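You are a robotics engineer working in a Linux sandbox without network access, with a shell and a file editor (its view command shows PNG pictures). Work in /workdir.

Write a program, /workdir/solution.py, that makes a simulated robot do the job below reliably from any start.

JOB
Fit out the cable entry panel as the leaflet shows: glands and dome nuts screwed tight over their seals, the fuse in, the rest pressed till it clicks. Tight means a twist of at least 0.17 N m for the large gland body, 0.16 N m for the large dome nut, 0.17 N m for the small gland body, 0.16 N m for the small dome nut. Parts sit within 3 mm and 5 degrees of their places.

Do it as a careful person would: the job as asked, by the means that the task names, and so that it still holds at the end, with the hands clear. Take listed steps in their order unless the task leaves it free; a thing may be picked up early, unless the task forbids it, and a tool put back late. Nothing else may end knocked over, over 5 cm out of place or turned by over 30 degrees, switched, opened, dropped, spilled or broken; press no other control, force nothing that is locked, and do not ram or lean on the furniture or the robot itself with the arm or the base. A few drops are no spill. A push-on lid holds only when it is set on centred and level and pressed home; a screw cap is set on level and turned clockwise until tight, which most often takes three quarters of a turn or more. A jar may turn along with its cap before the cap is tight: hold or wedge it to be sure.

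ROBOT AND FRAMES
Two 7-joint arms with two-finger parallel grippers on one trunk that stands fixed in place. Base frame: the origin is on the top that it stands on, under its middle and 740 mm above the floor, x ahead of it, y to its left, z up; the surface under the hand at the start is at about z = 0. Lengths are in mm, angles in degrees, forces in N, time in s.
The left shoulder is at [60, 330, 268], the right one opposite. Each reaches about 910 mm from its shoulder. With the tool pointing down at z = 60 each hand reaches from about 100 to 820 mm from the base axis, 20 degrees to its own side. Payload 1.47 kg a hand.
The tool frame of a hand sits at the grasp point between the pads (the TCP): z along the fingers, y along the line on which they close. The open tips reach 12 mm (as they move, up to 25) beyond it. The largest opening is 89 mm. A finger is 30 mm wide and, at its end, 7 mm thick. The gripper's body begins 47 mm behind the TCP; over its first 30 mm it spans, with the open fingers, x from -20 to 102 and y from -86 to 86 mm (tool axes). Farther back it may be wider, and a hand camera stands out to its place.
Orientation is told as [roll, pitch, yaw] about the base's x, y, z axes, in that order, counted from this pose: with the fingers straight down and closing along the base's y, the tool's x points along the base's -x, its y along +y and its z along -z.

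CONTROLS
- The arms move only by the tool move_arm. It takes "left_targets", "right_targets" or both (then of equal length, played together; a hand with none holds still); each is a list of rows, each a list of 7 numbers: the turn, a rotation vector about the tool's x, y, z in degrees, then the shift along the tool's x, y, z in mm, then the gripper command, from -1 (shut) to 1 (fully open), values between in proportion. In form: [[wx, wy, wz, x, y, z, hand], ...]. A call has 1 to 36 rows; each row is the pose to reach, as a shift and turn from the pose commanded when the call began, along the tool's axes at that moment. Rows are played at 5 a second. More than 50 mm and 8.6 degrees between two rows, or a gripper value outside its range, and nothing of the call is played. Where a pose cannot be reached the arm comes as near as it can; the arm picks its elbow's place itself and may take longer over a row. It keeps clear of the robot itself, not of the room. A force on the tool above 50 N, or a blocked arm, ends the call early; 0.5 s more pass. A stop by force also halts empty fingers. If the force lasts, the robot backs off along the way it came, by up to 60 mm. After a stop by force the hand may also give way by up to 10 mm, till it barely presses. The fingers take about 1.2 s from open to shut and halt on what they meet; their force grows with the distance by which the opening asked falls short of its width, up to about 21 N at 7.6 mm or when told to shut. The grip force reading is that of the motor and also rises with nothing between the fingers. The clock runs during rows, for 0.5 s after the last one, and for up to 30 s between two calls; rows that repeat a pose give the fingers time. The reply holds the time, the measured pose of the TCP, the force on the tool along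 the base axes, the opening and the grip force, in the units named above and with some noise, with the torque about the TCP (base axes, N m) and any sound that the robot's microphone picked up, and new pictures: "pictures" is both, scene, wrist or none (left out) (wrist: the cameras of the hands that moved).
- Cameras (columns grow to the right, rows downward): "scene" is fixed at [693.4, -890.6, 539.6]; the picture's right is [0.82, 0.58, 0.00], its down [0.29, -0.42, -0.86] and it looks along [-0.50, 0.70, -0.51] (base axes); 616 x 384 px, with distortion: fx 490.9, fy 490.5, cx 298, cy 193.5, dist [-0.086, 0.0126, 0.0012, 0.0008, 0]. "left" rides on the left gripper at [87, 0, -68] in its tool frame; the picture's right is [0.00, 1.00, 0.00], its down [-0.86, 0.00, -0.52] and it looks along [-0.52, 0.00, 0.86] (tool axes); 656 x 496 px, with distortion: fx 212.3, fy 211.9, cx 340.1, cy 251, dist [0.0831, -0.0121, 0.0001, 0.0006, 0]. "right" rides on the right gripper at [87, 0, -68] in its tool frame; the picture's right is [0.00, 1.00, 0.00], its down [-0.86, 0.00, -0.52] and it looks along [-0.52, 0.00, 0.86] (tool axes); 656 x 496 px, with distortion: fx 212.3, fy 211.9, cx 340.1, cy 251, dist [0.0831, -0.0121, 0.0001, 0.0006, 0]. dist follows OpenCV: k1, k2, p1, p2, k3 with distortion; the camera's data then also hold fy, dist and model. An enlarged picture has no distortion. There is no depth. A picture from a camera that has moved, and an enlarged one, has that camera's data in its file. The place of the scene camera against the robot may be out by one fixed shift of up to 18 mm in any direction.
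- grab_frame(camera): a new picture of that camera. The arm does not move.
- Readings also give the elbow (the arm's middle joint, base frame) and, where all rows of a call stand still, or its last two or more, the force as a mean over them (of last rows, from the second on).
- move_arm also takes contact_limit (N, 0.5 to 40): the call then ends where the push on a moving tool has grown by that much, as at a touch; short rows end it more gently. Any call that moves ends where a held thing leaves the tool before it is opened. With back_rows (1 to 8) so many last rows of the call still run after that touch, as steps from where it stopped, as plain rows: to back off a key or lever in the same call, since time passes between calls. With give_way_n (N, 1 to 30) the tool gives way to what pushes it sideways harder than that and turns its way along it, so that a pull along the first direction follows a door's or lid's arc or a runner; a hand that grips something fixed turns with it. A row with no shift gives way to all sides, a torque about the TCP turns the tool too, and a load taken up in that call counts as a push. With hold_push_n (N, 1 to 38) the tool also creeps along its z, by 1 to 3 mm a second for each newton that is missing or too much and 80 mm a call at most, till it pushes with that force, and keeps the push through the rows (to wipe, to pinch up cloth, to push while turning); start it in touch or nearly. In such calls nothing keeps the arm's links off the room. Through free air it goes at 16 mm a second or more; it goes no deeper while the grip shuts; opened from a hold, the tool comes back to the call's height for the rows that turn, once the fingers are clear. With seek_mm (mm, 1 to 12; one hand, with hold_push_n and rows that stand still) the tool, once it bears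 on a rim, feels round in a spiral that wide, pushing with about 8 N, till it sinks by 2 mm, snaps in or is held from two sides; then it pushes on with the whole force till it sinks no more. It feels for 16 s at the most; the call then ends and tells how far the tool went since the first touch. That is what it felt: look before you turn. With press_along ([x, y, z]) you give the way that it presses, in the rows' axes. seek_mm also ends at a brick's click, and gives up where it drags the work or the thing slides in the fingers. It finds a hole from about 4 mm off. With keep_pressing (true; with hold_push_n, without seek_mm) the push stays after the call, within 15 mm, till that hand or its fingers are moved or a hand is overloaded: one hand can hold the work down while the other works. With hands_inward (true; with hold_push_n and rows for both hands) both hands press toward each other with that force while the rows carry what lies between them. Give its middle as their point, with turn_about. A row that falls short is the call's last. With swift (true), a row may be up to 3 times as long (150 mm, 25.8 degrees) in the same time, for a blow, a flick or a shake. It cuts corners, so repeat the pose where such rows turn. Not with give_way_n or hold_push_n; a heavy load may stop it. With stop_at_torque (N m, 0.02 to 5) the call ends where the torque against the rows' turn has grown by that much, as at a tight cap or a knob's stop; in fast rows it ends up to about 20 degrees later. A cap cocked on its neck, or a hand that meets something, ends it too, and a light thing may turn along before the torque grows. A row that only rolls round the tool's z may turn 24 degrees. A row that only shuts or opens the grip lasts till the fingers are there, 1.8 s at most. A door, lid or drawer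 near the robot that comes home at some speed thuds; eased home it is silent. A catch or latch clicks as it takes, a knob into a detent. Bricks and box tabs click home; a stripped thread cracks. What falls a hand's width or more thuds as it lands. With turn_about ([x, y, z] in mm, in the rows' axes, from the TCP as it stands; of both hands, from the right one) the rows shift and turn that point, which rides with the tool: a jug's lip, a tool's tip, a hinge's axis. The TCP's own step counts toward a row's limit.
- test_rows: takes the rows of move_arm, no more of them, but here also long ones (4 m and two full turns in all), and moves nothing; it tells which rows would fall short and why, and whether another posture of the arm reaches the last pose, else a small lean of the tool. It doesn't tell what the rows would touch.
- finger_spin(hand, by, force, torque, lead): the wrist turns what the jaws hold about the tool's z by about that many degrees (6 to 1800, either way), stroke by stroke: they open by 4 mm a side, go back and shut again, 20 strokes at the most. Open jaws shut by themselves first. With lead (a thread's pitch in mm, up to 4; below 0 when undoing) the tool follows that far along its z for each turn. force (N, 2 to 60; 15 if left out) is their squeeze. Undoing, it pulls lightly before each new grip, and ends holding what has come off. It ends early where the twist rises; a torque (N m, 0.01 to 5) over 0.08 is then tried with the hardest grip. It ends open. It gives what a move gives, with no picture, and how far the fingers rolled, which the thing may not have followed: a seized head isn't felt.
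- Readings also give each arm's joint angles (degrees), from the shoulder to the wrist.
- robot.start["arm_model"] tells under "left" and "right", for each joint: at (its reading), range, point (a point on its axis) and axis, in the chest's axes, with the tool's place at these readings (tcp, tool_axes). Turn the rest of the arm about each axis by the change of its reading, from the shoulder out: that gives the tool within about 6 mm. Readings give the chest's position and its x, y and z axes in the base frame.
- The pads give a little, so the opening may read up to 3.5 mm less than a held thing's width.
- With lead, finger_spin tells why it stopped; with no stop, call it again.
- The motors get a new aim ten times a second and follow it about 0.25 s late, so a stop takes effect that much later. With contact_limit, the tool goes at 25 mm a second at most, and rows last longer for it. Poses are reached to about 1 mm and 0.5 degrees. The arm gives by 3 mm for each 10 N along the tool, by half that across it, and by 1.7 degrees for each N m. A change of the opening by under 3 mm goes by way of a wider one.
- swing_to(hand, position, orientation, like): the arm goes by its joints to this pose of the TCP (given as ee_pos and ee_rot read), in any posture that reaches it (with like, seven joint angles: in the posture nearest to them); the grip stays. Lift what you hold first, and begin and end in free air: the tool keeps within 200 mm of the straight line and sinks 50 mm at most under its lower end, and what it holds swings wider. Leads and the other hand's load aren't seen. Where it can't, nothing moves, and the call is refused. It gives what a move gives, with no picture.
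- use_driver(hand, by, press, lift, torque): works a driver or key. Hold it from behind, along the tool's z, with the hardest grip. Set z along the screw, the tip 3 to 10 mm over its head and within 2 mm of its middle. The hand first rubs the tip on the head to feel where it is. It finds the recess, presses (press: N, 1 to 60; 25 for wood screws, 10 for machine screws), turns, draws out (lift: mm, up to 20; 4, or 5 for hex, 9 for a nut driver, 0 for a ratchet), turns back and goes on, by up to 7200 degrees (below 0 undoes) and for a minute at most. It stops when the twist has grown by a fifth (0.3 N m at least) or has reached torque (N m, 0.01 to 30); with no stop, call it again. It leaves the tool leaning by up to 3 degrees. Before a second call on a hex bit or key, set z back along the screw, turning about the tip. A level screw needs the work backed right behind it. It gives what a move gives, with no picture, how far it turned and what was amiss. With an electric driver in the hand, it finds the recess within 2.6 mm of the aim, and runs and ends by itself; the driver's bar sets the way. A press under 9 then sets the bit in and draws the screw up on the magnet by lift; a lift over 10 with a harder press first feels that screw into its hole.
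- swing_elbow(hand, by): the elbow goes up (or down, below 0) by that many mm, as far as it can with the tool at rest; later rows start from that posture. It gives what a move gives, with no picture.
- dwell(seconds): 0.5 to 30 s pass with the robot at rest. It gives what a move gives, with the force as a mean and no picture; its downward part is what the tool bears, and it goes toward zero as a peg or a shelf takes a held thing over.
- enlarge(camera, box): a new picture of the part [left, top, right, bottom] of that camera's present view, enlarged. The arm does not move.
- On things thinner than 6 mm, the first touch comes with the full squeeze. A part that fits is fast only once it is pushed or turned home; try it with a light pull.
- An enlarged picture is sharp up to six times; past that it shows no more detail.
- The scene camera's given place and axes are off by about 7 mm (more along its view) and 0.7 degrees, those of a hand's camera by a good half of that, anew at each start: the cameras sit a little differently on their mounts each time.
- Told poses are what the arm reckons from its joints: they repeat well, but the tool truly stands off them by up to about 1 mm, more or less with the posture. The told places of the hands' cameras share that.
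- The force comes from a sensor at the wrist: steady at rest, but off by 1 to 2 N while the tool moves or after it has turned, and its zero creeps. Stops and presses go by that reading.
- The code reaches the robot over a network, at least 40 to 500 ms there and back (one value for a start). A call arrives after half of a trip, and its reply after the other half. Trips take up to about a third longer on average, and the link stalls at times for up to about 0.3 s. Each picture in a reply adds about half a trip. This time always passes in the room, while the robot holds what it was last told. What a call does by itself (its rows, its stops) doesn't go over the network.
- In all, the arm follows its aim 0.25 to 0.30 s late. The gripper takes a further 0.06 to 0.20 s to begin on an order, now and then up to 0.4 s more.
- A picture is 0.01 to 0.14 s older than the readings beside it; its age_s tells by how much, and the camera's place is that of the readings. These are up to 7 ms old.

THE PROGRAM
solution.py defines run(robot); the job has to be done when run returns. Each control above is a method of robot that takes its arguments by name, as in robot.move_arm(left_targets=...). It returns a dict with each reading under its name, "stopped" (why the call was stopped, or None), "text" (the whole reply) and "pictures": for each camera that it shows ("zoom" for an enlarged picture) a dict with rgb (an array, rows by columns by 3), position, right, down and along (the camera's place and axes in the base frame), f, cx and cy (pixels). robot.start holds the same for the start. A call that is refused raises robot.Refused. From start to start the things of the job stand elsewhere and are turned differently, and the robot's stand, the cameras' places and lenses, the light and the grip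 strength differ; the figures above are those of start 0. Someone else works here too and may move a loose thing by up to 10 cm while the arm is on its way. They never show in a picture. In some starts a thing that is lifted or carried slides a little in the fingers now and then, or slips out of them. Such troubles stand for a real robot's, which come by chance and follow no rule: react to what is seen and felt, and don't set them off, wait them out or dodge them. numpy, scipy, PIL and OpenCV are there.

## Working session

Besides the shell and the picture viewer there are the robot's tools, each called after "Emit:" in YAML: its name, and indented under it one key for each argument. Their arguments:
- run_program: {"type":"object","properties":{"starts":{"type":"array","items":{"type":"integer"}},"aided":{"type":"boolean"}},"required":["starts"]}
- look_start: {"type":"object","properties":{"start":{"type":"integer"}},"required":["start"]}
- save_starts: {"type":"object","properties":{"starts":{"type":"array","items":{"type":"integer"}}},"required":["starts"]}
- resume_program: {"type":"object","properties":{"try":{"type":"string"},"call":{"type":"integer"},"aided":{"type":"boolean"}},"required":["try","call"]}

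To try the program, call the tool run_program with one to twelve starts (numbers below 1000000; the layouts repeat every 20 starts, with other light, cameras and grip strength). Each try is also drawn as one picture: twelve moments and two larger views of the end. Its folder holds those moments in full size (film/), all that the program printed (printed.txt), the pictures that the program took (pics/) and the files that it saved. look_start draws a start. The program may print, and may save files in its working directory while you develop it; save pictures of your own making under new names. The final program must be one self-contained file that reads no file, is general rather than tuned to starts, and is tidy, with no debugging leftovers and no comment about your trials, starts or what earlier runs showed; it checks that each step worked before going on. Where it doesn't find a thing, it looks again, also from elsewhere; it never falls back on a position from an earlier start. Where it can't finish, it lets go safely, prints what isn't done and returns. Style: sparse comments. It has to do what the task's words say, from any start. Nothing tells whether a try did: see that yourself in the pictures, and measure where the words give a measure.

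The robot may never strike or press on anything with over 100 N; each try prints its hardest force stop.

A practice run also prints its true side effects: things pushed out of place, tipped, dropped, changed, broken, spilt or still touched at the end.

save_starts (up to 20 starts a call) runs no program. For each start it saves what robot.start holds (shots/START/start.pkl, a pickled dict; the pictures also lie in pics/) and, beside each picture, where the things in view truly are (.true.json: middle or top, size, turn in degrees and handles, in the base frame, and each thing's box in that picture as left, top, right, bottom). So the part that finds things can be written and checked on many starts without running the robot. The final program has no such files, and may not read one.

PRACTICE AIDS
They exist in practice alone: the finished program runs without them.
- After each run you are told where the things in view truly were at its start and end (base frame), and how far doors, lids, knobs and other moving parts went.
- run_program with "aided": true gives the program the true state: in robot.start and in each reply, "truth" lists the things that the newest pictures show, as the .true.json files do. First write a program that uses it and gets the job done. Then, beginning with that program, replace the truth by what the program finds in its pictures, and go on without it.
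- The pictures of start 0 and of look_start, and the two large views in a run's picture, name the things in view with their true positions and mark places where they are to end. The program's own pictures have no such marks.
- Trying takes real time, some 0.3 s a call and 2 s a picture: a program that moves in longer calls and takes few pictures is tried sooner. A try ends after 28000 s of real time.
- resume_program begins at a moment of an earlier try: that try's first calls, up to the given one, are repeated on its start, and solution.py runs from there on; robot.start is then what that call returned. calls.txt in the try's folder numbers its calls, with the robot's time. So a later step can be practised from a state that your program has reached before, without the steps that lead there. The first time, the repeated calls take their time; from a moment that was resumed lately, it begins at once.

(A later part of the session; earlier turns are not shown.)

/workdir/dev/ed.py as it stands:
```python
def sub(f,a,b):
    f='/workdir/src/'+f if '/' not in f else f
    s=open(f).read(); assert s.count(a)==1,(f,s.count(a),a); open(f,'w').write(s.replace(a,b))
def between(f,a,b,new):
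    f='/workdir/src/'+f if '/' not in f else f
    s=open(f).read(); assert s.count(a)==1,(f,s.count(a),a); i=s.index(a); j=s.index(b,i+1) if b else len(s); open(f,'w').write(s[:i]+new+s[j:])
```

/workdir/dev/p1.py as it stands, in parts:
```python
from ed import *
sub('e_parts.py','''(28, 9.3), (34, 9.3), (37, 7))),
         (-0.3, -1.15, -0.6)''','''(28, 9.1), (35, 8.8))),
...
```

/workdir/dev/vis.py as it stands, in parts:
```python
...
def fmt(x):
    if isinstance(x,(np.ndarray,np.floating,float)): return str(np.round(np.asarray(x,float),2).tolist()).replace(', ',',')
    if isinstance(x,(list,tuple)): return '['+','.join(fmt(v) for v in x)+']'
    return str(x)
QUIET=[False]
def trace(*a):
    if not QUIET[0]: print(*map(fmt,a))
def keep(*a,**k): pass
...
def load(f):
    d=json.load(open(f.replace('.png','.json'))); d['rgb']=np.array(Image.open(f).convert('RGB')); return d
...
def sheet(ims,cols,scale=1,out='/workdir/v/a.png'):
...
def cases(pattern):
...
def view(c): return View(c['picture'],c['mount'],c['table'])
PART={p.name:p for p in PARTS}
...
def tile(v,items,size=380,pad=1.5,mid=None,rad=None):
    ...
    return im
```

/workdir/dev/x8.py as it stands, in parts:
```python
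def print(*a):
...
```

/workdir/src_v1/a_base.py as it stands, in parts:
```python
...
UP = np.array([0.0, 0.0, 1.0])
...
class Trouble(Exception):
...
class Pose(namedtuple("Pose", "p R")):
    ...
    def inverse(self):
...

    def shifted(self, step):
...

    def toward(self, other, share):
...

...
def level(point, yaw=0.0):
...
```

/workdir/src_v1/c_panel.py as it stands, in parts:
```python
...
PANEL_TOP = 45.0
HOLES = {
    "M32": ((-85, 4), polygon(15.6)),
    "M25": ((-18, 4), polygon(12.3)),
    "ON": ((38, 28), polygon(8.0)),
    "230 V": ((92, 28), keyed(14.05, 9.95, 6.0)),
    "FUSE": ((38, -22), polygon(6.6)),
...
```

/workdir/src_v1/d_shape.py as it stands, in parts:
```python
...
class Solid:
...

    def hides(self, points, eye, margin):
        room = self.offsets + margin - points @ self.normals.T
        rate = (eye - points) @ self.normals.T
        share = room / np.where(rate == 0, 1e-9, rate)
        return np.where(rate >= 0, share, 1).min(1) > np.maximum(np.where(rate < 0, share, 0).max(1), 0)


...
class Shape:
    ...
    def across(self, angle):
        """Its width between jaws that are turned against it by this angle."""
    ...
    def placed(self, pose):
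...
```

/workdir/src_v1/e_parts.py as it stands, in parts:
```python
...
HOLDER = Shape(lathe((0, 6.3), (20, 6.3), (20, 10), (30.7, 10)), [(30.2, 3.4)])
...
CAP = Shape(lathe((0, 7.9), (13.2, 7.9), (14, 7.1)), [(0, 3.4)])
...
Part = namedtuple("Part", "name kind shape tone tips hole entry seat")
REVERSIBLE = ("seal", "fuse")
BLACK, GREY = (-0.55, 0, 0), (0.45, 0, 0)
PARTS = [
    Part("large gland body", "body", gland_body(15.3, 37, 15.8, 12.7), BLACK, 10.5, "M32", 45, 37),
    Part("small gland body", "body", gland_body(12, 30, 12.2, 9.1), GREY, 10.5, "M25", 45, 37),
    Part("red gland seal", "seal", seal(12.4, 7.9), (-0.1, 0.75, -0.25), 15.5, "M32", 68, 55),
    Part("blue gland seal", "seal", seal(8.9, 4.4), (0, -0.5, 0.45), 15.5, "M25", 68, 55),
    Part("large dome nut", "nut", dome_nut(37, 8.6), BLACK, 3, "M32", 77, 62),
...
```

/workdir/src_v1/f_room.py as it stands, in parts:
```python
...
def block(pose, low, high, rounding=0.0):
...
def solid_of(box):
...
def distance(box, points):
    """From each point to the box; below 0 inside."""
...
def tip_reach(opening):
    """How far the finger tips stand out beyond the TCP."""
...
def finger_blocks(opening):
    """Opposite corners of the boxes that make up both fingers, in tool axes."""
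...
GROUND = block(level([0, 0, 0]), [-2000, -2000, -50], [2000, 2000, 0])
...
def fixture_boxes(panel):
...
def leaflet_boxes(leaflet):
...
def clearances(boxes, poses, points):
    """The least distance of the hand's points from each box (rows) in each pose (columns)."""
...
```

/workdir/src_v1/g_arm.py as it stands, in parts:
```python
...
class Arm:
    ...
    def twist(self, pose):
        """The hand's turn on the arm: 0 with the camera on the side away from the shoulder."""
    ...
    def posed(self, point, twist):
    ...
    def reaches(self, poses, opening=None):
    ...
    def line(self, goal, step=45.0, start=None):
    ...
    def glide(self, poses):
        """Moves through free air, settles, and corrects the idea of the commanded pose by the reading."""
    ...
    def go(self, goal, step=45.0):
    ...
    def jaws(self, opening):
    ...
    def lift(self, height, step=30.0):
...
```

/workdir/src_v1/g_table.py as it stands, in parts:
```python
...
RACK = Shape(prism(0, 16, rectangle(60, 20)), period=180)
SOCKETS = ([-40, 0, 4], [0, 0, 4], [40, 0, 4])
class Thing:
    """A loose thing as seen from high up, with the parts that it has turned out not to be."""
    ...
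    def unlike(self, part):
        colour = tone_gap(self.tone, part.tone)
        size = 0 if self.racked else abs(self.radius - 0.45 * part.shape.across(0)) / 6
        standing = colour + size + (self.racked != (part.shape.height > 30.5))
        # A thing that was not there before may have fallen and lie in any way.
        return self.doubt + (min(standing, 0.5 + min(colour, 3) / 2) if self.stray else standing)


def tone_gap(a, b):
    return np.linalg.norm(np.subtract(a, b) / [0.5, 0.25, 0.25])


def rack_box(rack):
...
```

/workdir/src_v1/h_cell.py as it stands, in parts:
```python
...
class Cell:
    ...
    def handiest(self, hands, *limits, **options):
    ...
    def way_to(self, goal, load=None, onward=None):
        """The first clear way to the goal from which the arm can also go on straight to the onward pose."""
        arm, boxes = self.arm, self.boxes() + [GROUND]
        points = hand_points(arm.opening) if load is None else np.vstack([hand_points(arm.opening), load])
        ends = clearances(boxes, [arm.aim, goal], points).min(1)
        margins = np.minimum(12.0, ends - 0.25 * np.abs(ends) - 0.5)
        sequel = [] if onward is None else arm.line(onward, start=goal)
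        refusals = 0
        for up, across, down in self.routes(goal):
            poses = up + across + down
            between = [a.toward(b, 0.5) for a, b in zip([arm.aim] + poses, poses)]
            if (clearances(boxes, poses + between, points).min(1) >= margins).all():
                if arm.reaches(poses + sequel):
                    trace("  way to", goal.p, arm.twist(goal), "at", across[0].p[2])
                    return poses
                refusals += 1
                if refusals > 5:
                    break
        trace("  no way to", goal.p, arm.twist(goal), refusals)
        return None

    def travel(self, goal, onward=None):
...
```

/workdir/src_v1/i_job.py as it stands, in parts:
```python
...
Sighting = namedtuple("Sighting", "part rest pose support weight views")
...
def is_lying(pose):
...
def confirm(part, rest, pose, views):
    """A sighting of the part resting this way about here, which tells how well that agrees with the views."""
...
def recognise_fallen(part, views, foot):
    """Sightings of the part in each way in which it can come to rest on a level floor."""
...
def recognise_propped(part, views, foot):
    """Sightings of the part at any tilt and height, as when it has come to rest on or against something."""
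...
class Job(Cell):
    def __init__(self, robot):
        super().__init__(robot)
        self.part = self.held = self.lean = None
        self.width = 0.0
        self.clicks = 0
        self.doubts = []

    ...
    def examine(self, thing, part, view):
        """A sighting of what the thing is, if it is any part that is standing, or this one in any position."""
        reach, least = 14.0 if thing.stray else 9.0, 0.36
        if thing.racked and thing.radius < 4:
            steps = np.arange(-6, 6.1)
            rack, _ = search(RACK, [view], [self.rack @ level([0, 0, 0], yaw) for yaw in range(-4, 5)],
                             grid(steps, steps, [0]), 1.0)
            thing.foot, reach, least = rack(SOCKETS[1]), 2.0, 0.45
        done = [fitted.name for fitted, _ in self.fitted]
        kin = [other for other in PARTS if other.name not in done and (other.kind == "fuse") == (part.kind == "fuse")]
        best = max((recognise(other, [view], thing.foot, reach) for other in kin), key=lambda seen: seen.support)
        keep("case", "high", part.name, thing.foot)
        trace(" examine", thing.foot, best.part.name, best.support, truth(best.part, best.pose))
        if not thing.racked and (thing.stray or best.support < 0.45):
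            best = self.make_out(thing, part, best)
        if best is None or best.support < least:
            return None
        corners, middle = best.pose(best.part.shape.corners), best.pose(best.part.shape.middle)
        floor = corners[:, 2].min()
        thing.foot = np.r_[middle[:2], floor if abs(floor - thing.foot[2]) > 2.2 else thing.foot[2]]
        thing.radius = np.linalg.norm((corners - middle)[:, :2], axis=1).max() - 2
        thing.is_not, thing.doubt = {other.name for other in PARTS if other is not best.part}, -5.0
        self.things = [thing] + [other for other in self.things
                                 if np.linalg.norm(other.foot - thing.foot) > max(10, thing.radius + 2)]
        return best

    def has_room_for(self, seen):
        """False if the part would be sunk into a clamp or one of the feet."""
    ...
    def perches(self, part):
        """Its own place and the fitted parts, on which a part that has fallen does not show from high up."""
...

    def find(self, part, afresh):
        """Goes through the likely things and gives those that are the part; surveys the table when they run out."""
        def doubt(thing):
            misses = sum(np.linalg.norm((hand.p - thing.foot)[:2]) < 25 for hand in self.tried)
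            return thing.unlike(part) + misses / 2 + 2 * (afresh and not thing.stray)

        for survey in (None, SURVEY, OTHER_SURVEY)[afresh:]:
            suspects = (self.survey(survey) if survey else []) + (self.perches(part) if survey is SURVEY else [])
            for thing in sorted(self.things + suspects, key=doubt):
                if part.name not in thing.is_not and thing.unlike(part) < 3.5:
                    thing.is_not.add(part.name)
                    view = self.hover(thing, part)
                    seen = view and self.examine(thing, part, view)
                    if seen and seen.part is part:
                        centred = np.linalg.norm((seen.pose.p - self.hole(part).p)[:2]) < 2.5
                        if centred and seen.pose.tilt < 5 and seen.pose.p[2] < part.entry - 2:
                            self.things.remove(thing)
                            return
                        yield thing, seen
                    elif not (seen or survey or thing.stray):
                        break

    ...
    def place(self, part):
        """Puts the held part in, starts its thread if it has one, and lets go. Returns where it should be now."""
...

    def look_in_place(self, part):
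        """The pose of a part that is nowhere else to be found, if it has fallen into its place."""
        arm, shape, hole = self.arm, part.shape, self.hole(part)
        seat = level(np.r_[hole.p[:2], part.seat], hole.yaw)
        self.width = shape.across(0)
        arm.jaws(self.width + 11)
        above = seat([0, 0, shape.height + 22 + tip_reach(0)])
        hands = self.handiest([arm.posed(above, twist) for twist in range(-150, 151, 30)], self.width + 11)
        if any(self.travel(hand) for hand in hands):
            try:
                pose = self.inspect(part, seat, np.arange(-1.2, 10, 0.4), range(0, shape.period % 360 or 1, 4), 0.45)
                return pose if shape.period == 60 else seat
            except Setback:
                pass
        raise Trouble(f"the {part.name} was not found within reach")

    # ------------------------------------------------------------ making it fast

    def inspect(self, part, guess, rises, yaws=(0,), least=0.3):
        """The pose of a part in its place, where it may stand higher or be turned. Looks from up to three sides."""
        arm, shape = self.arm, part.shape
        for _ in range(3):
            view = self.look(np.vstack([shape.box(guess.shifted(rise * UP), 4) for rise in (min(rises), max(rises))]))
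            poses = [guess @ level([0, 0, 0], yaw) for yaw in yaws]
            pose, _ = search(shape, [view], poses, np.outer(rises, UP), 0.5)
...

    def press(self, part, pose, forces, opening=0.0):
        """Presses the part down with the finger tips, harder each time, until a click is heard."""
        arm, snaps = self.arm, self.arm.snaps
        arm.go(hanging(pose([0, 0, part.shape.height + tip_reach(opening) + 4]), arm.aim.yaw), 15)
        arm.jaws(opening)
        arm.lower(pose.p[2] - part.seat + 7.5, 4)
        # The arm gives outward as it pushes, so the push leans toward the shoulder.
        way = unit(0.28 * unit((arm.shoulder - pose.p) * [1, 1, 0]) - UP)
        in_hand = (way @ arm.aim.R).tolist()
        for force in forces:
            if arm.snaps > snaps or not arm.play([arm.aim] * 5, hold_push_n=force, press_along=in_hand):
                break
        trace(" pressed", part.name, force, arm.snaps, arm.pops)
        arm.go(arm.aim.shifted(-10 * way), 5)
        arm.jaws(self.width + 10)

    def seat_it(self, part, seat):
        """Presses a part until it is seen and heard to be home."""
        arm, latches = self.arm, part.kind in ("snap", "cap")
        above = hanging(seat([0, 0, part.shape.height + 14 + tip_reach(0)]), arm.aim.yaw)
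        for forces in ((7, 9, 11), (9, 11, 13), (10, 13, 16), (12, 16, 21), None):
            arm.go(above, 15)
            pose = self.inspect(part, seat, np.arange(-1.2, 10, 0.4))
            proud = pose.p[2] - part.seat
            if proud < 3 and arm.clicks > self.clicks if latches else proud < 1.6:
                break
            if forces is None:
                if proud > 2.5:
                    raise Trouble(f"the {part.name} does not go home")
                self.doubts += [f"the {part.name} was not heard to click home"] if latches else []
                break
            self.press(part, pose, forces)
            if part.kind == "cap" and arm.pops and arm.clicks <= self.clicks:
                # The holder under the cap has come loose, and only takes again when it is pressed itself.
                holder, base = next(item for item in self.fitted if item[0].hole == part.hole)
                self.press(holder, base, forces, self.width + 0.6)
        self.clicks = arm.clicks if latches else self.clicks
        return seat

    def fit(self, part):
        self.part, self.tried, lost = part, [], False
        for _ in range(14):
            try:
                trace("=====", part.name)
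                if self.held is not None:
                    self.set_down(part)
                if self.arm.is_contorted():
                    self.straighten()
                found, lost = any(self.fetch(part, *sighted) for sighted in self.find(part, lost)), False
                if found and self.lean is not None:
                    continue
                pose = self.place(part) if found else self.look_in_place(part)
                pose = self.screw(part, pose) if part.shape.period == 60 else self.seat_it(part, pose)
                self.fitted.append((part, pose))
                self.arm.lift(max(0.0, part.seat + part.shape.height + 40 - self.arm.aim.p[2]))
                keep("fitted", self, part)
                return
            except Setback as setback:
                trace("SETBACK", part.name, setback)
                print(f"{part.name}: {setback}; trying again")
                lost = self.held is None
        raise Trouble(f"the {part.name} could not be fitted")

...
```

```bash
cd /workdir; cat > dev/t50.py <<'E'
from vis import *
import re
QUIET[0]=True
out=[]
def loadall(f):
    r=[]
    if os.path.exists(f):
        with open(f,'rb') as h:
            while True:
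                try: r.append(pickle.load(h))
                except EOFError: break
    return r
def mkview(c,panel,rack,fitted,foot):
    v=view(c); v.hand=c['hand']; v.fingers=[block(v.hand,*k) for k in finger_blocks(c['opening'])]
    boxes=v.fingers+([] if rack is None else [rack_box(rack)])
    v.screens=[solid_of(b) for b in boxes+fixture_boxes(panel.shifted(-0.6*UP))[:2]]
    for p,q in fitted:
        if np.linalg.norm(q.p-foot-18*UP)<90: v.screens+=p.shape.placed(q)
    return v
if __name__=='__main__':
  k,n=map(int,sys.argv[1:3])
  for d in sorted(glob.glob('/workdir/runs/033_*'))[k::n]:
    S=loadall(d+'/states.pkl'); 
    if not S: continue
    C=cases(os.path.basename(d)); panel=Pose(*pickle.load(open(d+'/setup.pkl','rb'))['panel'])
    L=[(int(l.split()[0]),l) for l in open(d+'/log.txt') if re.match(r'\d+\s+(level|propped) \[',l)]
    for s,nx in zip(S,S[1:]+[dict(t=1e9)]):
        lines=[l for t,l in L if s['t']-0.6<=t<nx['t']-0.6]
        w=max([float(l.split(',')[3]) for l in lines]+[0])
        A=[c for c in C if c['tag']=='aslant' and s['t']<=c['t']<nx['t']]
        H=[c for c in C if c['tag']=='high' and c['t']<=s['t']]
        if w<2.2 or len(A)<4: continue
        part=PART[A[0]['name']]; foot=A[0]['extra']; fitted=[(PART[a],Pose(*b)) for a,b in s['fitted']]; rack=s['rack'] and Pose(*s['rack'])
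        V=[mkview(c,panel,rack,fitted,foot) for c in A[:4]]; v0=mkview(H[-1],panel,rack,fitted,foot)
        lev=recognise_fallen(part,[v0,V[0]],foot); pro=recognise_propped(part,V,foot)
        lev4=[confirm(x.part,x.rest,x.pose,V) for x in sorted(lev,key=lambda x:-x.weight)[:2]]
        f=lambda X:[(tuple(x.pose),x.support,x.weight) for x in X]
        out.append(dict(run=d[-3:],t=s['t'],name=part.name,truth=A[0]['truth'],panel=tuple(panel),fitted=s['fitted'],rack=s['rack'],foot=foot,lev=f(lev),pro=f(pro),lev4=f(lev4)))
  pickle.dump(out,open(f'/workdir/v/t50_{k}.pkl','wb')); print(len(out))
E
cd dev; (python3 t50.py 0 2 & python3 t50.py 1 2; wait) 2>&1 | tail -5
```

```text
12
43
```

```bash
cd /workdir/dev; python3 - <<'E'
from ed import *
between('i_job.py','    def has_room_for(self, seen):','    def perches(self, part):','''    def has_room_for(self, seen):
        """False if the part would be sunk into the panel, a clamp, one of the feet or a fitted part."""
        part, pose = seen.part, seen.pose
        points, core = pose(part.shape.surface), pose(part.shape.surface * [0.8, 0.8, 1])
        sunk = distance(block(self.panel, [-135, -60, -4], [135, 60, -1.8]), core) < 0
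        for centre, outline in HOLES.values():
            reach = np.linalg.norm(outline, axis=1).max()
            sunk &= np.linalg.norm((core - self.panel([*centre, 0]))[:, :2], axis=1) > reach
        inside = np.zeros(len(core), bool)
        for other, seat in self.fitted:
            if other.hole != part.hole or is_lying(pose):
                for solid in other.shape.placed(seat):
                    inside |= (core @ solid.normals.T < solid.offsets).all(1)
        clear = min(distance(box, points).min() for box in fixture_boxes(self.panel)[2:]) > -2
        return clear and sunk.mean() < 0.03 and inside.mean() < 0.25

''')
E
cat ed.py; cat > t51.py <<'E'
from vis import *
R=sum((pickle.load(open(f'/workdir/v/t50_{k}.pkl','rb')) for k in (0,1)),[])
for r in R:
    part=PART[r['name']]; j=Job(None); j.panel=Pose(*r['panel']); j.fitted=[(PART[a],Pose(*b)) for a,b in r['fitted']]
    o=[]
    for key in ('lev','pro'):
        S=[Sighting(part,None,Pose(*p),s,w,None) for p,s,w in r[key]]
        for ok in (S,[s for s in S if j.has_room_for(s)]):
            b=max(ok,key=lambda s:s.weight,default=None)
            if b is None: o.append('-'); continue
            e=np.linalg.norm(b.pose([0,0,part.shape.height/2])-r['truth']['centre'])
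            o.append(f"{'T' if e<6 else 'f'} {b.support:.2f}/{b.weight:.1f}")
        if key=='pro' and b is not None: o.append(fmt(j.panel.inverse()(b.pose(part.shape.middle)).round())+f' t{b.pose.tilt:.0f}')
    print(r['run'],int(r['t']),r['name'][:11],' | '.join(o))
E
python3 t51.py
```

```text
def sub(f,a,b):
    f='/workdir/src/'+f if '/' not in f else f
    s=open(f).read(); assert s.count(a)==1,(f,s.count(a),a); open(f,'w').write(s.replace(a,b))
def between(f,a,b,new):
    f='/workdir/src/'+f if '/' not in f else f
    s=open(f).read(); assert s.count(a)==1,(f,s.count(a),a); i=s.index(a); j=s.index(b,i+1) if b else len(s); open(f,'w').write(s[:i]+new+s[j:])
322 357 small gland f -0.30/-6.2 | f -0.30/-6.2 | f 0.39/2.7 | f 0.39/2.7 | [-260.0,-98.0,-42.0] t163
333 903 fuse f 0.20/0.0 | f 0.20/0.0 | f 0.32/1.6 | f 0.20/-0.1 | [-17.0,53.0,18.0] t89
333 1008 fuse f 0.35/2.1 | f 0.28/1.1 | f 0.41/3.0 | f 0.36/2.4 | [-121.0,2.0,5.0] t90
333 1037 fuse f 0.24/0.5 | f -1.31/-14.4 | f 0.38/2.2 | f 0.22/0.3 | [38.0,-38.0,12.0] t44
333 1113 fuse f 0.37/1.9 | f -0.11/-3.7 | f 0.50/3.3 | f 0.29/1.1 | [73.0,28.0,2.0] t87
333 1165 fuse f 0.09/-1.3 | f 0.09/-1.3 | f 0.34/1.6 | f 0.21/0.2 | [5.0,51.0,20.0] t89
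333 1272 fuse f 0.34/2.1 | f 0.34/2.1 | f 0.35/2.2 | f 0.30/1.4 | [-121.0,1.0,5.0] t90
333 1313 fuse f 0.47/3.9 | f 0.47/3.9 | f 0.38/2.6 | f 0.36/2.3 | [-161.0,-3.0,6.0] t92
333 1349 fuse f 0.27/0.9 | f -1.21/-13.6 | f 0.54/2.8 | f 0.22/0.3 | [34.0,-39.0,3.0] t92
333 1429 fuse f 0.38/2.1 | f -0.10/-3.6 | f 0.48/3.8 | f 0.32/1.2 | [73.0,30.0,2.0] t86
333 1479 fuse f 0.25/0.5 | f 0.25/0.5 | f 0.41/2.3 | f 0.27/1.0 | [92.0,-53.0,16.0] t90
333 1664 fuse f 0.44/3.4 | f 0.44/3.4 | f 0.26/0.9 | f 0.26/0.9 | [87.0,-42.0,7.0] t69
333 1756 fuse f 0.24/0.6 | f 0.24/0.6 | f 0.45/3.7 | f 0.30/1.3 | [-132.0,5.0,25.0] t31
333 1863 fuse f 0.38/2.1 | f -0.10/-3.6 | f 0.48/3.2 | f 0.31/1.5 | [38.0,63.0,0.0] t94
333 1941 fuse f 0.43/3.3 | f 0.43/3.3 | f 0.31/1.2 | f 0.29/1.0 | [88.0,-39.0,1.0] t93
333 1966 fuse f 0.13/-0.9 | f 0.13/-0.9 | f 0.44/2.9 | f 0.25/0.7 | [-121.0,-48.0,18.0] t36
333 2010 fuse f 0.47/3.8 | f 0.47/3.8 | f 0.44/3.0 | f 0.44/3.0 | [139.0,-31.0,-1.0] t90
333 2038 fuse f 0.43/3.3 | f 0.43/3.3 | f 0.42/3.2 | f 0.29/1.3 | [-132.0,5.0,25.0] t31
333 2222 fuse f 0.25/0.6 | f -0.04/-2.9 | f 0.53/2.9 | f 0.28/0.9 | [72.0,29.0,3.0] t83
333 2333 fuse f -0.18/-5.6 | f -0.18/-5.6 | f 0.46/3.7 | f 0.46/3.7 | [335.0,-367.0,-46.0] t90
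333 2418 fuse f 0.14/-0.8 | f 0.14/-0.8 | f 0.40/3.0 | f 0.40/3.0 | [2.0,-64.0,1.0] t90
333 2472 fuse f 0.26/0.6 | f 0.26/0.5 | f 0.77/2.3 | f 0.32/1.8 | [-29.0,-64.0,1.0] t90
333 2523 fuse f 0.43/3.4 | f 0.43/3.4 | f 0.26/0.9 | f 0.25/0.7 | [93.0,-47.0,18.0] t55
333 2563 fuse f 0.43/3.4 | f 0.43/3.4 | f 0.39/2.2 | f 0.28/0.9 | [139.0,-37.0,-0.0] t93
333 2590 fuse f 0.44/3.5 | f 0.44/3.5 | f 0.27/1.1 | f 0.27/1.1 | [-161.0,-30.0,1.0] t90
333 2622 fuse f 0.44/3.4 | f 0.27/1.0 | f 0.37/2.4 | f 0.37/2.4 | [-121.0,-2.0,5.0] t90
333 2648 fuse f 0.23/0.4 | f 0.03/-2.1 | f 0.53/3.2 | f 0.30/1.4 | [36.0,-50.0,20.0] t89
333 2709 fuse f 0.32/1.7 | f 0.32/1.7 | f 0.42/3.2 | f 0.42/3.2 | [-142.0,-17.0,5.0] t90
333 2797 fuse f 0.52/4.7 | f 0.52/4.7 | f 0.35/2.3 | f 0.35/2.3 | [-92.0,-64.0,1.0] t90
333 2849 fuse f 0.43/3.2 | f 0.43/3.2 | f 0.35/2.1 | f 0.35/2.1 | [97.0,-63.0,0.0] t90
333 2889 fuse f 0.37/2.4 | f 0.37/2.4 | f 0.40/3.0 | f 0.40/3.0 | [-142.0,-17.0,5.0] t90
333 3030 fuse f 0.24/0.5 | f 0.24/0.5 | f 0.43/1.2 | f 0.25/0.7 | [-122.0,-48.0,18.0] t37
333 3075 fuse f 0.42/3.2 | f 0.42/3.2 | f 0.39/2.0 | f 0.33/1.2 | [138.0,-31.0,-1.0] t89
333 3101 fuse f 0.45/3.7 | f 0.45/3.7 | f 0.30/1.5 | f 0.30/1.5 | [-161.0,-30.0,0.0] t89
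333 3207 fuse f 0.25/0.3 | f 0.02/-2.1 | f 0.77/4.1 | f 0.25/0.7 | [90.0,46.0,18.0] t47
333 3371 fuse f 0.43/3.3 | f 0.43/3.3 | f 0.34/1.9 | f 0.34/1.9 | [57.0,-63.0,0.0] t90
335 760 mains inlet f 0.25/0.7 | f 0.25/0.7 | T 0.57/4.5 | T 0.57/4.5 | [78.0,67.0,-32.0] t75
335 988 fuse holder T 0.54/3.2 | T 0.54/3.2 | T 0.55/4.0 | T 0.55/4.0 | [7.0,-1.0,12.0] t179
337 973 fuse holder f 0.49/3.5 | f 0.49/3.5 | f 0.23/0.4 | f 0.19/-0.1 | [-145.0,27.0,2.0] t92
337 1080 fuse holder f 0.27/0.6 | f 0.23/0.3 | f 0.75/2.8 | -
337 1536 fuse holder f 0.10/-1.2 | f 0.10/-1.2 | f 0.60/4.8 | f 0.60/4.8 | [117.0,260.0,-8.0] t88
337 1584 fuse holder f 0.05/-1.7 | f 0.05/-1.7 | f 0.52/4.0 | f 0.52/4.0 | [184.0,255.0,-9.0] t79
339 323 red gland s T 0.24/0.5 | - | T 0.54/4.3 | T 0.54/4.3 | [-127.0,-17.0,15.0] t20
330 839 fuse holder f 0.22/0.2 | f 0.17/-0.3 | f 0.75/2.9 | -
330 1101 fuse holder f 0.38/2.0 | f 0.38/2.0 | f 0.74/3.0 | -
330 1226 fuse holder f -0.03/-2.9 | f -0.03/-2.9 | f 0.38/2.2 | f 0.38/2.2 | [270.0,-118.0,-21.0] t149
330 1702 white gromm f 0.42/3.3 | f 0.42/3.3 | T 0.61/5.5 | T 0.61/5.5 | [255.0,54.0,-31.0] t141
332 709 mains inlet T 0.46/4.0 | T 0.46/4.0 | T 0.56/5.7 | T 0.56/5.7 | [270.0,38.0,-27.0] t75
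332 956 fuse cap f 0.10/-0.9 | f 0.10/-0.9 | T 0.65/5.0 | T 0.65/5.0 | [275.0,61.0,-37.0] t0
334 565 large dome  T 0.46/4.6 | T 0.46/4.6 | T 0.60/7.0 | T 0.60/7.0 | [-48.0,195.0,-26.0] t90
334 653 large dome  f -0.10/-4.3 | f -0.10/-4.3 | f 0.34/2.2 | f 0.34/2.2 | [261.0,-121.0,-28.0] t120
334 873 large dome  f 0.00/-2.7 | f 0.00/-2.7 | f 0.34/2.2 | f 0.34/2.2 | [259.0,-116.0,-27.0] t118
334 1313 mains inlet f 0.11/-1.3 | f 0.11/-1.3 | T 0.65/7.2 | T 0.65/7.2 | [259.0,-118.0,-29.0] t2
338 1233 fuse cap f 0.20/0.0 | - | f 0.47/2.4 | f 0.33/1.2 | [-87.0,4.0,41.0] t34
338 1318 fuse cap f 0.36/1.0 | - | T 0.66/5.0 | T 0.66/5.0 | [83.0,3.0,9.0] t90
```

```bash
cd /workdir/dev; cat > t52.py <<'E'
from t50 import *
R=sum((pickle.load(open(f'/workdir/v/t50_{k}.pkl','rb')) for k in (0,1)),[])
ims=[]
for run,t in (('337',1536),('337',1584),('333',2333),('337',973)):
    r=next(r for r in R if r['run']==run and int(r['t'])==t); part=PART[r['name']]
    C=[c for c in cases('033_start'+run) if c['tag']=='aslant' and c['t']>=r['t']][:2]
    P=Pose(*max(r['pro'] if t!=973 else r['lev'],key=lambda x:x[2])[0]); S=pickle.load(open(f'/workdir/runs/033_start{run}/setup.pkl','rb'))
    print(run,t,r['foot'].round(),P(part.shape.middle).round(),[round(distance(b,P(part.shape.middle)),1) for b in leaflet_boxes(Pose(*S['leaflet']))])
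    for c in C: ims.append(tile(view(c),[(part.shape,P)],300,rad=50))
sheet(ims,4)
E
python3 t52.py
```

```text
337 1536 [387. -73.   0.] [393. -62.  37.] [np.float64(-34.7), np.float64(234.7)]
337 1584 [ 366. -103.    0.] [ 343. -106.   36.] [np.float64(-13.2), np.float64(237.0)]
333 2333 [ 243. -688.    0.] [ 267. -700.   -1.] [np.float64(590.7), np.float64(849.8)]
337 973 [406. 306.  45.] [413. 291.  54.] [np.float64(192.8), np.float64(477.0)]
```

View /workdir/v/a.png

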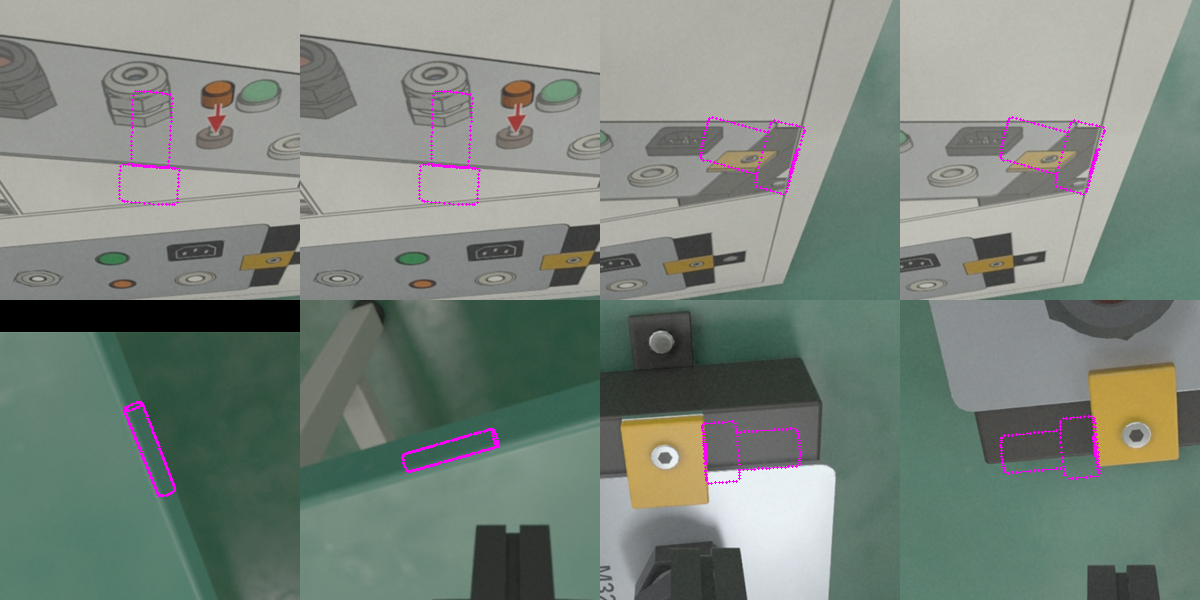

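```bash
cd /workdir; grep -n "pop" runs/0{27,28,29,30,33}_*/log.txt | cut -c1-230 | head -20
```

```text
runs/028_start195/log.txt:519:719    move 1  p[277.6,165.9,76.3] e[0.65,-1.58,0.78] yaw160.3 F[-1.9,-2.4,1.8] M-0.04 o31.7 q7 4.1  ['heard: pop']
runs/028_start195/log.txt:727:978    move 3  p[251.6,189.8,91.6] e[0.72,-0.81,1.27] yaw203.8 F[0.0,0.9,-0.4] M0.00 o16.5 q7 36.0  ['heard: pop, pop']
runs/028_start195/log.txt:745:1000    move 3  p[251.7,190.5,91.1] e[0.52,-0.11,0.47] yaw203.8 F[-0.5,0.3,-0.1] M0.00 o16.5 q7 36.6  ['heard: pop']
runs/028_start195/log.txt:783:1047    move 3  p[250.8,191.5,89.6] e[-0.28,0.99,-0.63] yaw204.1 F[-1.4,2.3,0.2] M-0.01 o16.5 q7 37.5  ['heard: pop']
runs/033_start330/log.txt:569:879    move 12  p[355.2,98.4,74.5] e[-35.56,-273.62,12.86] yaw194.4 F[0.2,2.2,-0.5] M-0.01 o0.0 q7 18.6 stopped in row 4 (: the held thing left the tool; the commanded pose is now the  ['heard: pop']
runs/033_start333/log.txt:1976:3248    move 10  p[381.8,-453.3,41.0] e[0.56,-1.3,3.3] yaw41.3 F[-1.8,-0.3,8.2] M0.02 o36.1 q7 80.8  ['heard: pop']
runs/033_start335/log.txt:960:1369    move 1  p[269.6,191.4,82.5] e[-0.43,0.66,-0.43] yaw30.0 F[-1.1,2.0,-0.5] M0.00 o60.5 q7 -64.2  ['heard: pop']
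runs/033_start337/log.txt:764:1118    move 12  p[532.4,281.8,61.3] e[0.14,-0.06,-0.1] yaw294.5 F[-0.1,0.1,0.1] M-0.06 o21.6 q7 151.2  ['heard: pop']
```

```bash
cd /workdir; sed -n 505,530p runs/028_start195/log.txt | cut -c1-170; sed -n 718,750p runs/028_start195/log.txt | cut -c1-190
```

```text
700    move 8  p[294.9,-9.4,128.4] e[0.54,0.17,-0.6] yaw54.2 F[0.0,0.4,0.0] M0.01 o0.0 q7 -71.8  
700  examine [244.33,-81.03,4.0] fuse 0 0.37 1.05 TRUTH e[-29.03,-247.22,-27.97] foot44.0 yaw-20.0 eyaw-0.0 tilt90
700   way to [304.44,264.48,170.0] -94.39 at 170.0
703    move 9  p[304.1,264.7,169.2] e[-0.34,0.22,-0.8] yaw70.6 F[0.2,0.3,-0.1] M0.01 o0.0 q7 -97.0  
703   way to [270.57,168.27,169.87] -71.87 at 169.87
705    move 4  p[270.7,167.7,169.2] e[0.13,-0.57,-0.67] yaw70.5 F[-0.1,0.8,0.0] M-0.02 o0.0 q7 -82.6  
705  examine [275.55,182.42,45.0] fuse 90 0.8 8.23 TRUTH e[-0.52,0.51,0.1] foot44.0 yaw-20.0 eyaw-0.0 tilt90
708    move 1  p[270.9,167.8,169.2] e[0.31,-0.38,-0.56] yaw70.6 F[0.1,0.4,-0.2] M0.00 o41.6 q7 -82.6  
708   way to [276.83,167.05,112.58] 17.25 at 169.76
713    move 15  p[276.5,167.2,112.5] e[-0.33,0.15,-0.08] yaw160.5 F[0.1,0.2,0.2] M-0.01 o41.6 q7 -2.4  
713  grip [<[276.83,167.05,75.58] y160.3 t15.0>,-199.68,31.5,41.5,-15.0] 17.25 [14.3,-48.2,37.6,175.6,36.2,36.9,-2.4]
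713  low 0.86 [0.19,0.4,0.36] TRUTH e[-0.43,0.94,0.46] foot44.0 yaw-20.0 eyaw-0.0 tilt90
714    move 2  p[277.1,167.5,104.2] e[0.17,0.03,-0.38] yaw160.4 F[0.2,0.3,0.3] M-0.01 o41.6 q7 0.9  
717    move 11 {contact_limit:6} p[277.3,167.2,75.1] e[0.35,-0.28,-0.42] yaw160.5 F[0.0,-0.1,-0.1] M0.00 o41.6 q7 4.3  
719    move 1  p[277.6,165.9,76.3] e[0.65,-1.58,0.78] yaw160.3 F[-1.9,-2.4,1.8] M-0.04 o31.7 q7 4.1  ['heard: pop']
720    move 1  p[277.9,162.8,80.2] e[0.95,-4.68,4.68] yaw159.9 F[-6.1,-5.6,9.4] M-0.09 o20.1 q7 3.9  
720 ===== fuse
720   way to [536.96,266.25,46.94] 29.64 at 75.52
721    move 10  p[288.0,157.5,82.2] e[-248.96,-108.75,35.26] yaw161.1 F[-1.3,1.4,1.8] M-0.03 o20.1 q7 4.7 stopped in row 2 (: the force on the tool passed its limit at 50
722    move 5  p[287.8,157.4,81.9] e[-0.54,-6.24,6.38] yaw161.1 F[-1.6,1.1,1.6] M-0.02 o20.1 q7 4.7  
722   way to [535.07,268.76,46.94] 59.37 at 75.52
724    move 12  p[347.4,140.8,79.2] e[-187.67,-127.96,32.26] yaw169.7 F[0.1,0.3,-0.4] M0.00 o0.0 q7 15.6 stopped in row 3 (: the held thing left the tool; the commanded p
724 SETBACK fuse it slipped out of the fingers
724 ===== fuse
726    move 7  p[356.3,141.2,343.3] e[9.02,-6.1,3.3] yaw169.7 F[-0.3,0.1,-0.4] M-0.01 o0.0 q7 10.5  
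727    move 2  p[347.0,147.3,339.9] e[-0.28,0.0,-0.1] yaw170.3 F[0.0,-0.2,-0.5] M0.00 o0.0 q7 10.6  
966    move 1  p[251.7,191.2,104.4] e[0.06,0.34,0.19] yaw203.8 F[0.3,0.0,-0.1] M-0.01 o26.1 q7 36.3  
967    move 3  p[248.2,193.1,84.7] e[-0.43,0.59,0.04] yaw203.7 F[0.1,-0.3,0.0] M-0.01 o26.1 q7 35.6  
968    move 1  p[248.2,193.0,84.7] e[-0.28,0.29,0.03] yaw203.7 F[0.1,-0.7,0.0] M-0.01 o15.8 q7 35.6  
970    move 9 {contact_limit:4} p[248.8,192.5,81.0] e[0.32,-0.21,3.83] yaw203.7 F[-0.1,0.0,0.1] M0.01 o15.8 q7 35.5 stopped in row 7 (: the force on the tool changed by as much as was asked;
972    move 5 {hold_push_n:7,press_along:[-0.13,-0.23,0.96]} p[248.8,192.4,80.8] e[0.32,-0.31,-0.21] yaw203.8 F[-0.7,2.9,7.7] M0.02 o16.5 q7 35.7  
974    move 5 {hold_push_n:9,press_along:[-0.14,-0.24,0.96]} p[248.8,192.3,80.7] e[0.0,-0.1,-0.1] yaw203.8 F[-1.5,3.3,10.6] M0.03 o16.5 q7 35.7  
975    move 5 {hold_push_n:11,press_along:[-0.14,-0.24,0.96]} p[248.7,192.2,80.7] e[-0.1,-0.1,0.0] yaw203.8 F[0.3,4.1,12.3] M0.02 o16.5 q7 35.8  
975  pressed fuse holder 11 5 1
977    move 3  p[248.6,192.3,84.8] e[-2.28,1.69,-5.53] yaw203.8 F[-1.1,2.0,-1.6] M0.00 o16.5 q7 35.8  
978    move 3  p[251.6,189.8,91.6] e[0.72,-0.81,1.27] yaw203.8 F[0.0,0.9,-0.4] M0.00 o16.5 q7 36.0  ['heard: pop, pop']
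979    move 1  p[251.7,189.7,91.6] e[0.46,-0.51,0.64] yaw203.7 F[0.3,-0.2,-0.3] M-0.01 o25.1 q7 36.0  
980    move 3  p[249.3,192.3,108.8] e[0.49,-0.25,0.57] yaw203.8 F[-0.1,0.1,-0.2] M-0.01 o25.1 q7 36.7  
980  inspect 0.76 <[248.75,192.65,58.94] y39.0 t0.0> proud 2.94 TRUTH e[-0.25,0.65,-0.06] foot59.0 yaw-120.0 eyaw0.0 tilt0
982    move 2  p[248.8,191.9,101.4] e[0.05,-0.75,0.23] yaw203.7 F[0.3,0.3,-0.2] M0.01 o25.1 q7 36.6  
983    move 1  p[248.8,192.1,101.3] e[0.04,-0.36,0.07] yaw203.7 F[0.1,0.4,-0.1] M0.01 o0.0 q7 36.2  
985    move 12 {contact_limit:4} p[250.0,192.2,95.6] e[1.24,-0.26,4.81] yaw203.8 F[-0.5,0.2,1.2] M0.00 o0.0 q7 36.0 stopped in row 9 (: the force on the tool changed by as much as was asked;
985  pressed fuse cap 9 6 3
987    move 3  p[251.5,190.9,104.8] e[0.56,0.02,-0.45] yaw203.8 F[0.0,0.0,0.0] M-0.01 o0.0 q7 36.2  
988    move 1  p[251.5,190.8,104.7] e[0.28,-0.09,-0.32] yaw203.7 F[0.0,-0.1,-0.2] M-0.01 o26.1 q7 36.2  
989    move 3  p[248.6,192.9,84.7] e[-0.03,0.39,0.04] yaw203.7 F[-0.2,0.1,0.3] M-0.02 o26.1 q7 35.9  
990    move 1  p[248.5,192.5,84.7] e[-0.12,-0.14,0.03] yaw203.8 F[0.3,0.2,0.0] M-0.01 o15.8 q7 36.3  
992    move 9 {contact_limit:4} p[249.2,192.2,81.4] e[0.58,-0.44,4.23] yaw203.8 F[-0.4,0.2,0.6] M0.00 o15.8 q7 36.3 stopped in row 7 (: the force on the tool changed by as much as was asked;
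994    move 5 {hold_push_n:9,press_along:[-0.13,-0.23,0.96]} p[249.1,192.0,81.0] e[0.48,-0.64,-0.43] yaw203.8 F[-1.5,2.3,10.4] M0.01 o16.5 q7 36.5  
996    move 5 {hold_push_n:11,press_along:[-0.14,-0.23,0.96]} p[249.0,192.2,81.0] e[-0.1,0.2,0.0] yaw203.7 F[-1.8,0.9,12.2] M0.02 o16.5 q7 36.4  
997    move 5 {hold_push_n:13,press_along:[-0.14,-0.23,0.96]} p[249.0,192.2,81.0] e[0.0,0.0,0.0] yaw203.8 F[-2.7,1.4,14.8] M0.02 o16.5 q7 36.4  
997  pressed fuse holder 13 6 3
999    move 3  p[249.5,192.2,84.9] e[-1.68,1.59,-5.73] yaw203.8 F[-0.4,-0.2,-0.4] M0.02 o15.8 q7 36.4  
1000    move 3  p[251.7,190.5,91.1] e[0.52,-0.11,0.47] yaw203.8 F[-0.5,0.3,-0.1] M0.00 o16.5 q7 36.6  ['heard: pop']
1001    move 1  p[251.6,190.5,90.9] e[0.16,-0.06,0.04] yaw203.8 F[-0.1,-0.1,-0.1] M0.00 o25.1 q7 36.6  
1002    move 3  p[248.6,192.6,108.0] e[-0.21,0.05,-0.23] yaw203.8 F[-0.7,-0.1,-0.2] M0.02 o25.1 q7 36.8  
1002  inspect 0.78 <[248.74,192.68,59.1] y39.0 t0.0> proud 3.1 TRUTH e[-0.26,-0.32,0.1] foot59.0 yaw-125.0 eyaw0.0 tilt0
1004    move 2  p[248.7,192.1,101.1] e[-0.04,-0.58,-0.23] yaw203.8 F[-0.7,-0.2,0.1] M0.02 o25.1 q7 36.8  
1005    move 1  p[248.7,192.2,101.1] e[-0.03,-0.34,-0.18] yaw203.8 F[-0.6,-0.2,-0.1] M0.02 o0.0 q7 36.8  
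```

```bash
cd /workdir/dev; python3 - <<'E'
from ed import *
between('i_job.py','    def has_room_for(self, seen):','    def find(self, part, afresh):','''    def has_room_for(self, seen):
        """False if the part would be sunk into the table, the leaflet, the panel, its feet or a fitted part."""
        part, pose = seen.part, seen.pose
        points, core = pose(part.shape.surface), pose(part.shape.surface * [0.8, 0.8, 1])
        if any(distance(box, pose(part.shape.middle)) < 0 for box in leaflet_boxes(self.leaflet) + [GROUND]):
            return False
        if any(distance(box, points).min() < -2 for box in fixture_boxes(self.panel)[2:]):
            return False
        sunk = distance(block(self.panel, [-135, -60, -4], [135, 60, -1.8]), core) < 0
        for centre, outline in HOLES.values():
            reach = np.linalg.norm(outline, axis=1).max()
            sunk &= np.linalg.norm((core - self.panel([*centre, 0]))[:, :2], axis=1) > reach
        inside = np.zeros(len(core), bool)
        for other, seat in self.fitted:
            if other.hole != part.hole or is_lying(pose):
                inside |= np.any([solid.contains(core) for solid in other.shape.placed(seat)], axis=0)
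        return sunk.mean() < 0.03 and inside.mean() < 0.25

    def perches(self, part):
        """Its own place, the fitted parts and the rack, on which a part that has fallen does not show from high up."""
        tops = {part.hole: 0} | {other.hole: other.seat + other.shape.height for other, _ in self.fitted}
        feet = [self.panel([*HOLES[hole][0], max(0, top - 22 - PANEL_TOP)]) for hole, top in tops.items()]
        feet += [] if self.rack is None else [self.rack([*socket[:2], RACK.height]) for socket in SOCKETS]
        return [Thing(foot, 16, part.tone, 2.5, True) for foot in feet]

''')
sub('d_shape.py','''    def hides(self, points, eye, margin):''','''    def contains(self, points):
        return (points @ self.normals.T < self.offsets).all(1)

    def hides(self, points, eye, margin):''')
sub('i_job.py','''        if best is None or best.support < least:
            return None
''','''        # A single straight edge passes for half of a lying fuse.
        if best is None or best.support < (0.56 if part.kind == "fuse" and is_lying(best.pose) else least):
            return None
''')
sub('i_job.py','''        self.things = [thing] + [other for other in self.things
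                                 if np.linalg.norm(other.foot - thing.foot) > max(10, thing.radius + 2)]
''','''        rack_in_use = any(is_racked(other) for other in left if other is not best.part)
        self.things = [thing] + [other for other in self.things if (rack_in_use or not other.racked)
                                 and np.linalg.norm(other.foot - thing.foot) > max(10, thing.radius + 2)]
''')
sub('i_job.py','''        kin = [other for other in PARTS if other.name not in done and (other.kind == "fuse") == (part.kind == "fuse")]
''','''        left = [other for other in PARTS if other.name not in done]
        kin = [other for other in left if (other.kind == "fuse") == (part.kind == "fuse")]
''')
sub('g_table.py','(self.racked != (part.shape.height > 30.5))','(self.racked != is_racked(part))')
sub('g_table.py','''def tone_gap(a, b):''','''def is_racked(part):
    return part.shape.height > 30.5


def tone_gap(a, b):''')
sub('h_cell.py','''            poses = up + across + down
            between = [a.toward(b, 0.5) for a, b in zip([arm.aim] + poses, poses)]
            if (clearances(boxes, poses + between, points).min(1) >= margins).all():
                if arm.reaches(poses + sequel):
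                    trace("  way to", goal.p, arm.twist(goal), "at", across[0].p[2])
                    return poses
''','''            # Straight up is the way the hand came, so only the rest is checked.
            poses = (up or [arm.aim])[-1:] + across + down
            between = [a.toward(b, 0.5) for a, b in zip(poses, poses[1:])]
            if (clearances(boxes, poses + between, points).min(1) >= margins).all():
                if arm.reaches(up + across + down + sequel):
                    trace("  way to", goal.p, arm.twist(goal), "at", across[0].p[2])
                    return up + across + down
''')
between('i_job.py','    def look_in_place(self, part):','    # ------------------------------------------------------------ making it fast','''    def visit(self, part):
        """Brings the open fingers over the part's place. False if they cannot get there."""
        arm = self.arm
        self.width = part.shape.across(0)
        arm.jaws(self.width + 11)
        above = np.r_[self.hole(part).p[:2], part.seat + part.shape.height + 22 + tip_reach(0)]
        hands = self.handiest([arm.posed(above, twist) for twist in range(-150, 151, 30)], self.width + 11)
        return any(self.travel(hand) for hand in hands)

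    def look_in_place(self, part):
        """The pose of a part that is nowhere else to be found, if it has fallen into its place."""
        shape, hole = part.shape, self.hole(part)
        seat = level(np.r_[hole.p[:2], part.seat], hole.yaw)
        if self.visit(part):
            try:
                pose = self.inspect(part, seat, np.arange(-1.2, 10, 0.4), range(0, shape.period % 360 or 1, 4), 0.45)
                return pose if shape.period == 60 else seat
            except Setback:
                pass
        raise Trouble(f"the {part.name} was not found within reach")

''')
sub('i_job.py','''    def press(self, part, pose, forces, opening=0.0):
        """Presses the part down with the finger tips, harder each time, until a click is heard."""
        arm, snaps = self.arm, self.arm.snaps
''','''    def press(self, part, pose, forces):
        """Presses the part down with the finger tips, harder each time, until a click is heard."""
        arm, snaps = self.arm, self.arm.snaps
        # A holder that may have the fuse or the cap on it is pressed on its rim.
        opening = CAP.across(0) + 0.6 if part.shape is HOLDER and part is not self.part else 0.0
''')
sub('i_job.py','''        arm.go(arm.aim.shifted(-10 * way), 5)
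''','''        arm.glide(arm.line(arm.aim.shifted(-10 * way), 5))
''')
sub('i_job.py','''        arm, latches = self.arm, part.kind in ("snap", "cap")
''','''        arm, latches = self.arm, part.kind in LATCHING
''')
sub('e_parts.py','REVERSIBLE = ("seal", "fuse")','REVERSIBLE, LATCHING = ("seal", "fuse"), ("snap", "cap")')
sub('i_job.py','''                holder, base = next(item for item in self.fitted if item[0].hole == part.hole)
                self.press(holder, base, forces, self.width + 0.6)
        self.clicks = arm.clicks if latches else self.clicks
        return seat
''','''                self.press(*next(item for item in self.fitted if item[0].hole == part.hole), forces)
        return seat

    def mend(self):
        """If a catch has been heard to come loose, presses the parts that click again until it takes."""
        arm = self.arm
        self.catches += arm.clicks > self.clicks
        for part, seat in self.fitted:
            if arm.clicks < self.catches and part.kind in LATCHING and self.visit(part):
                self.press(part, seat.shifted(3 * UP), (7, 9, 11))
                arm.lift(30)
        if arm.clicks < self.catches:
            self.doubts.append("a catch came loose and was not heard to take again")
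        self.clicks = self.catches = arm.clicks
''')
sub('i_job.py','''        self.clicks = 0
''','''        self.clicks = self.catches = 0
''')
sub('i_job.py','''                pose = self.place(part) if found''','''                self.clicks = min(self.clicks, self.arm.clicks)
                pose = self.place(part) if found''')
sub('i_job.py','''                keep("fitted", self, part)
''','''                keep("fitted", self, part)
                self.mend()
''')
E
sed -i 's/j.panel=Pose(\*r\[.panel.\]);/&  j.leaflet=Pose(*pickle.load(open(f"\/workdir\/runs\/033_start{r['"'"'run'"'"']}\/setup.pkl","rb"))["leaflet"]);/' t51.py; python3 t51.py | awk -F'|' '{split($2,a,"[ /]+"); split($4,b,"[ /]+"); if (a[2]=="T"||b[2]=="T"||a[4]>2||b[4]>2.7) print}' | grep -v "^333" ; cd ..; awk 'length>120{print FILENAME": "FNR}' src/*.py
```

```text
335 760 mains inlet f 0.25/0.7 | f 0.25/0.7 | T 0.57/4.5 | T 0.57/4.5 | [78.0,67.0,-32.0] t75
335 988 fuse holder T 0.54/3.2 | T 0.54/3.2 | T 0.55/4.0 | T 0.55/4.0 | [7.0,-1.0,12.0] t179
337 973 fuse holder f 0.49/3.5 | f 0.49/3.5 | f 0.23/0.4 | f 0.19/-0.1 | [-145.0,27.0,2.0] t92
337 1584 fuse holder f 0.05/-1.7 | - | f 0.52/4.0 | f 0.45/3.0 | [201.0,270.0,-15.0] t80
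339 323 red gland s T 0.24/0.5 | - | T 0.54/4.3 | T 0.54/4.3 | [-127.0,-17.0,15.0] t20
330 1702 white gromm f 0.42/3.3 | f 0.42/3.3 | T 0.61/5.5 | T 0.61/5.5 | [255.0,54.0,-31.0] t141
332 709 mains inlet T 0.46/4.0 | T 0.46/4.0 | T 0.56/5.7 | T 0.56/5.7 | [270.0,38.0,-27.0] t75
332 956 fuse cap f 0.10/-0.9 | f 0.10/-0.9 | T 0.65/5.0 | T 0.65/5.0 | [275.0,61.0,-37.0] t0
334 565 large dome  T 0.46/4.6 | T 0.46/4.6 | T 0.60/7.0 | T 0.60/7.0 | [-48.0,195.0,-26.0] t90
334 1313 mains inlet f 0.11/-1.3 | f 0.11/-1.3 | T 0.65/7.2 | T 0.65/7.2 | [259.0,-118.0,-29.0] t2
338 1318 fuse cap f 0.36/1.0 | - | T 0.66/5.0 | T 0.66/5.0 | [83.0,3.0,9.0] t90
src/h_cell.py: 197
src/i_job.py: 188
src/i_job.py: 200
src/i_job.py: 455
src/i_job.py: 487
```

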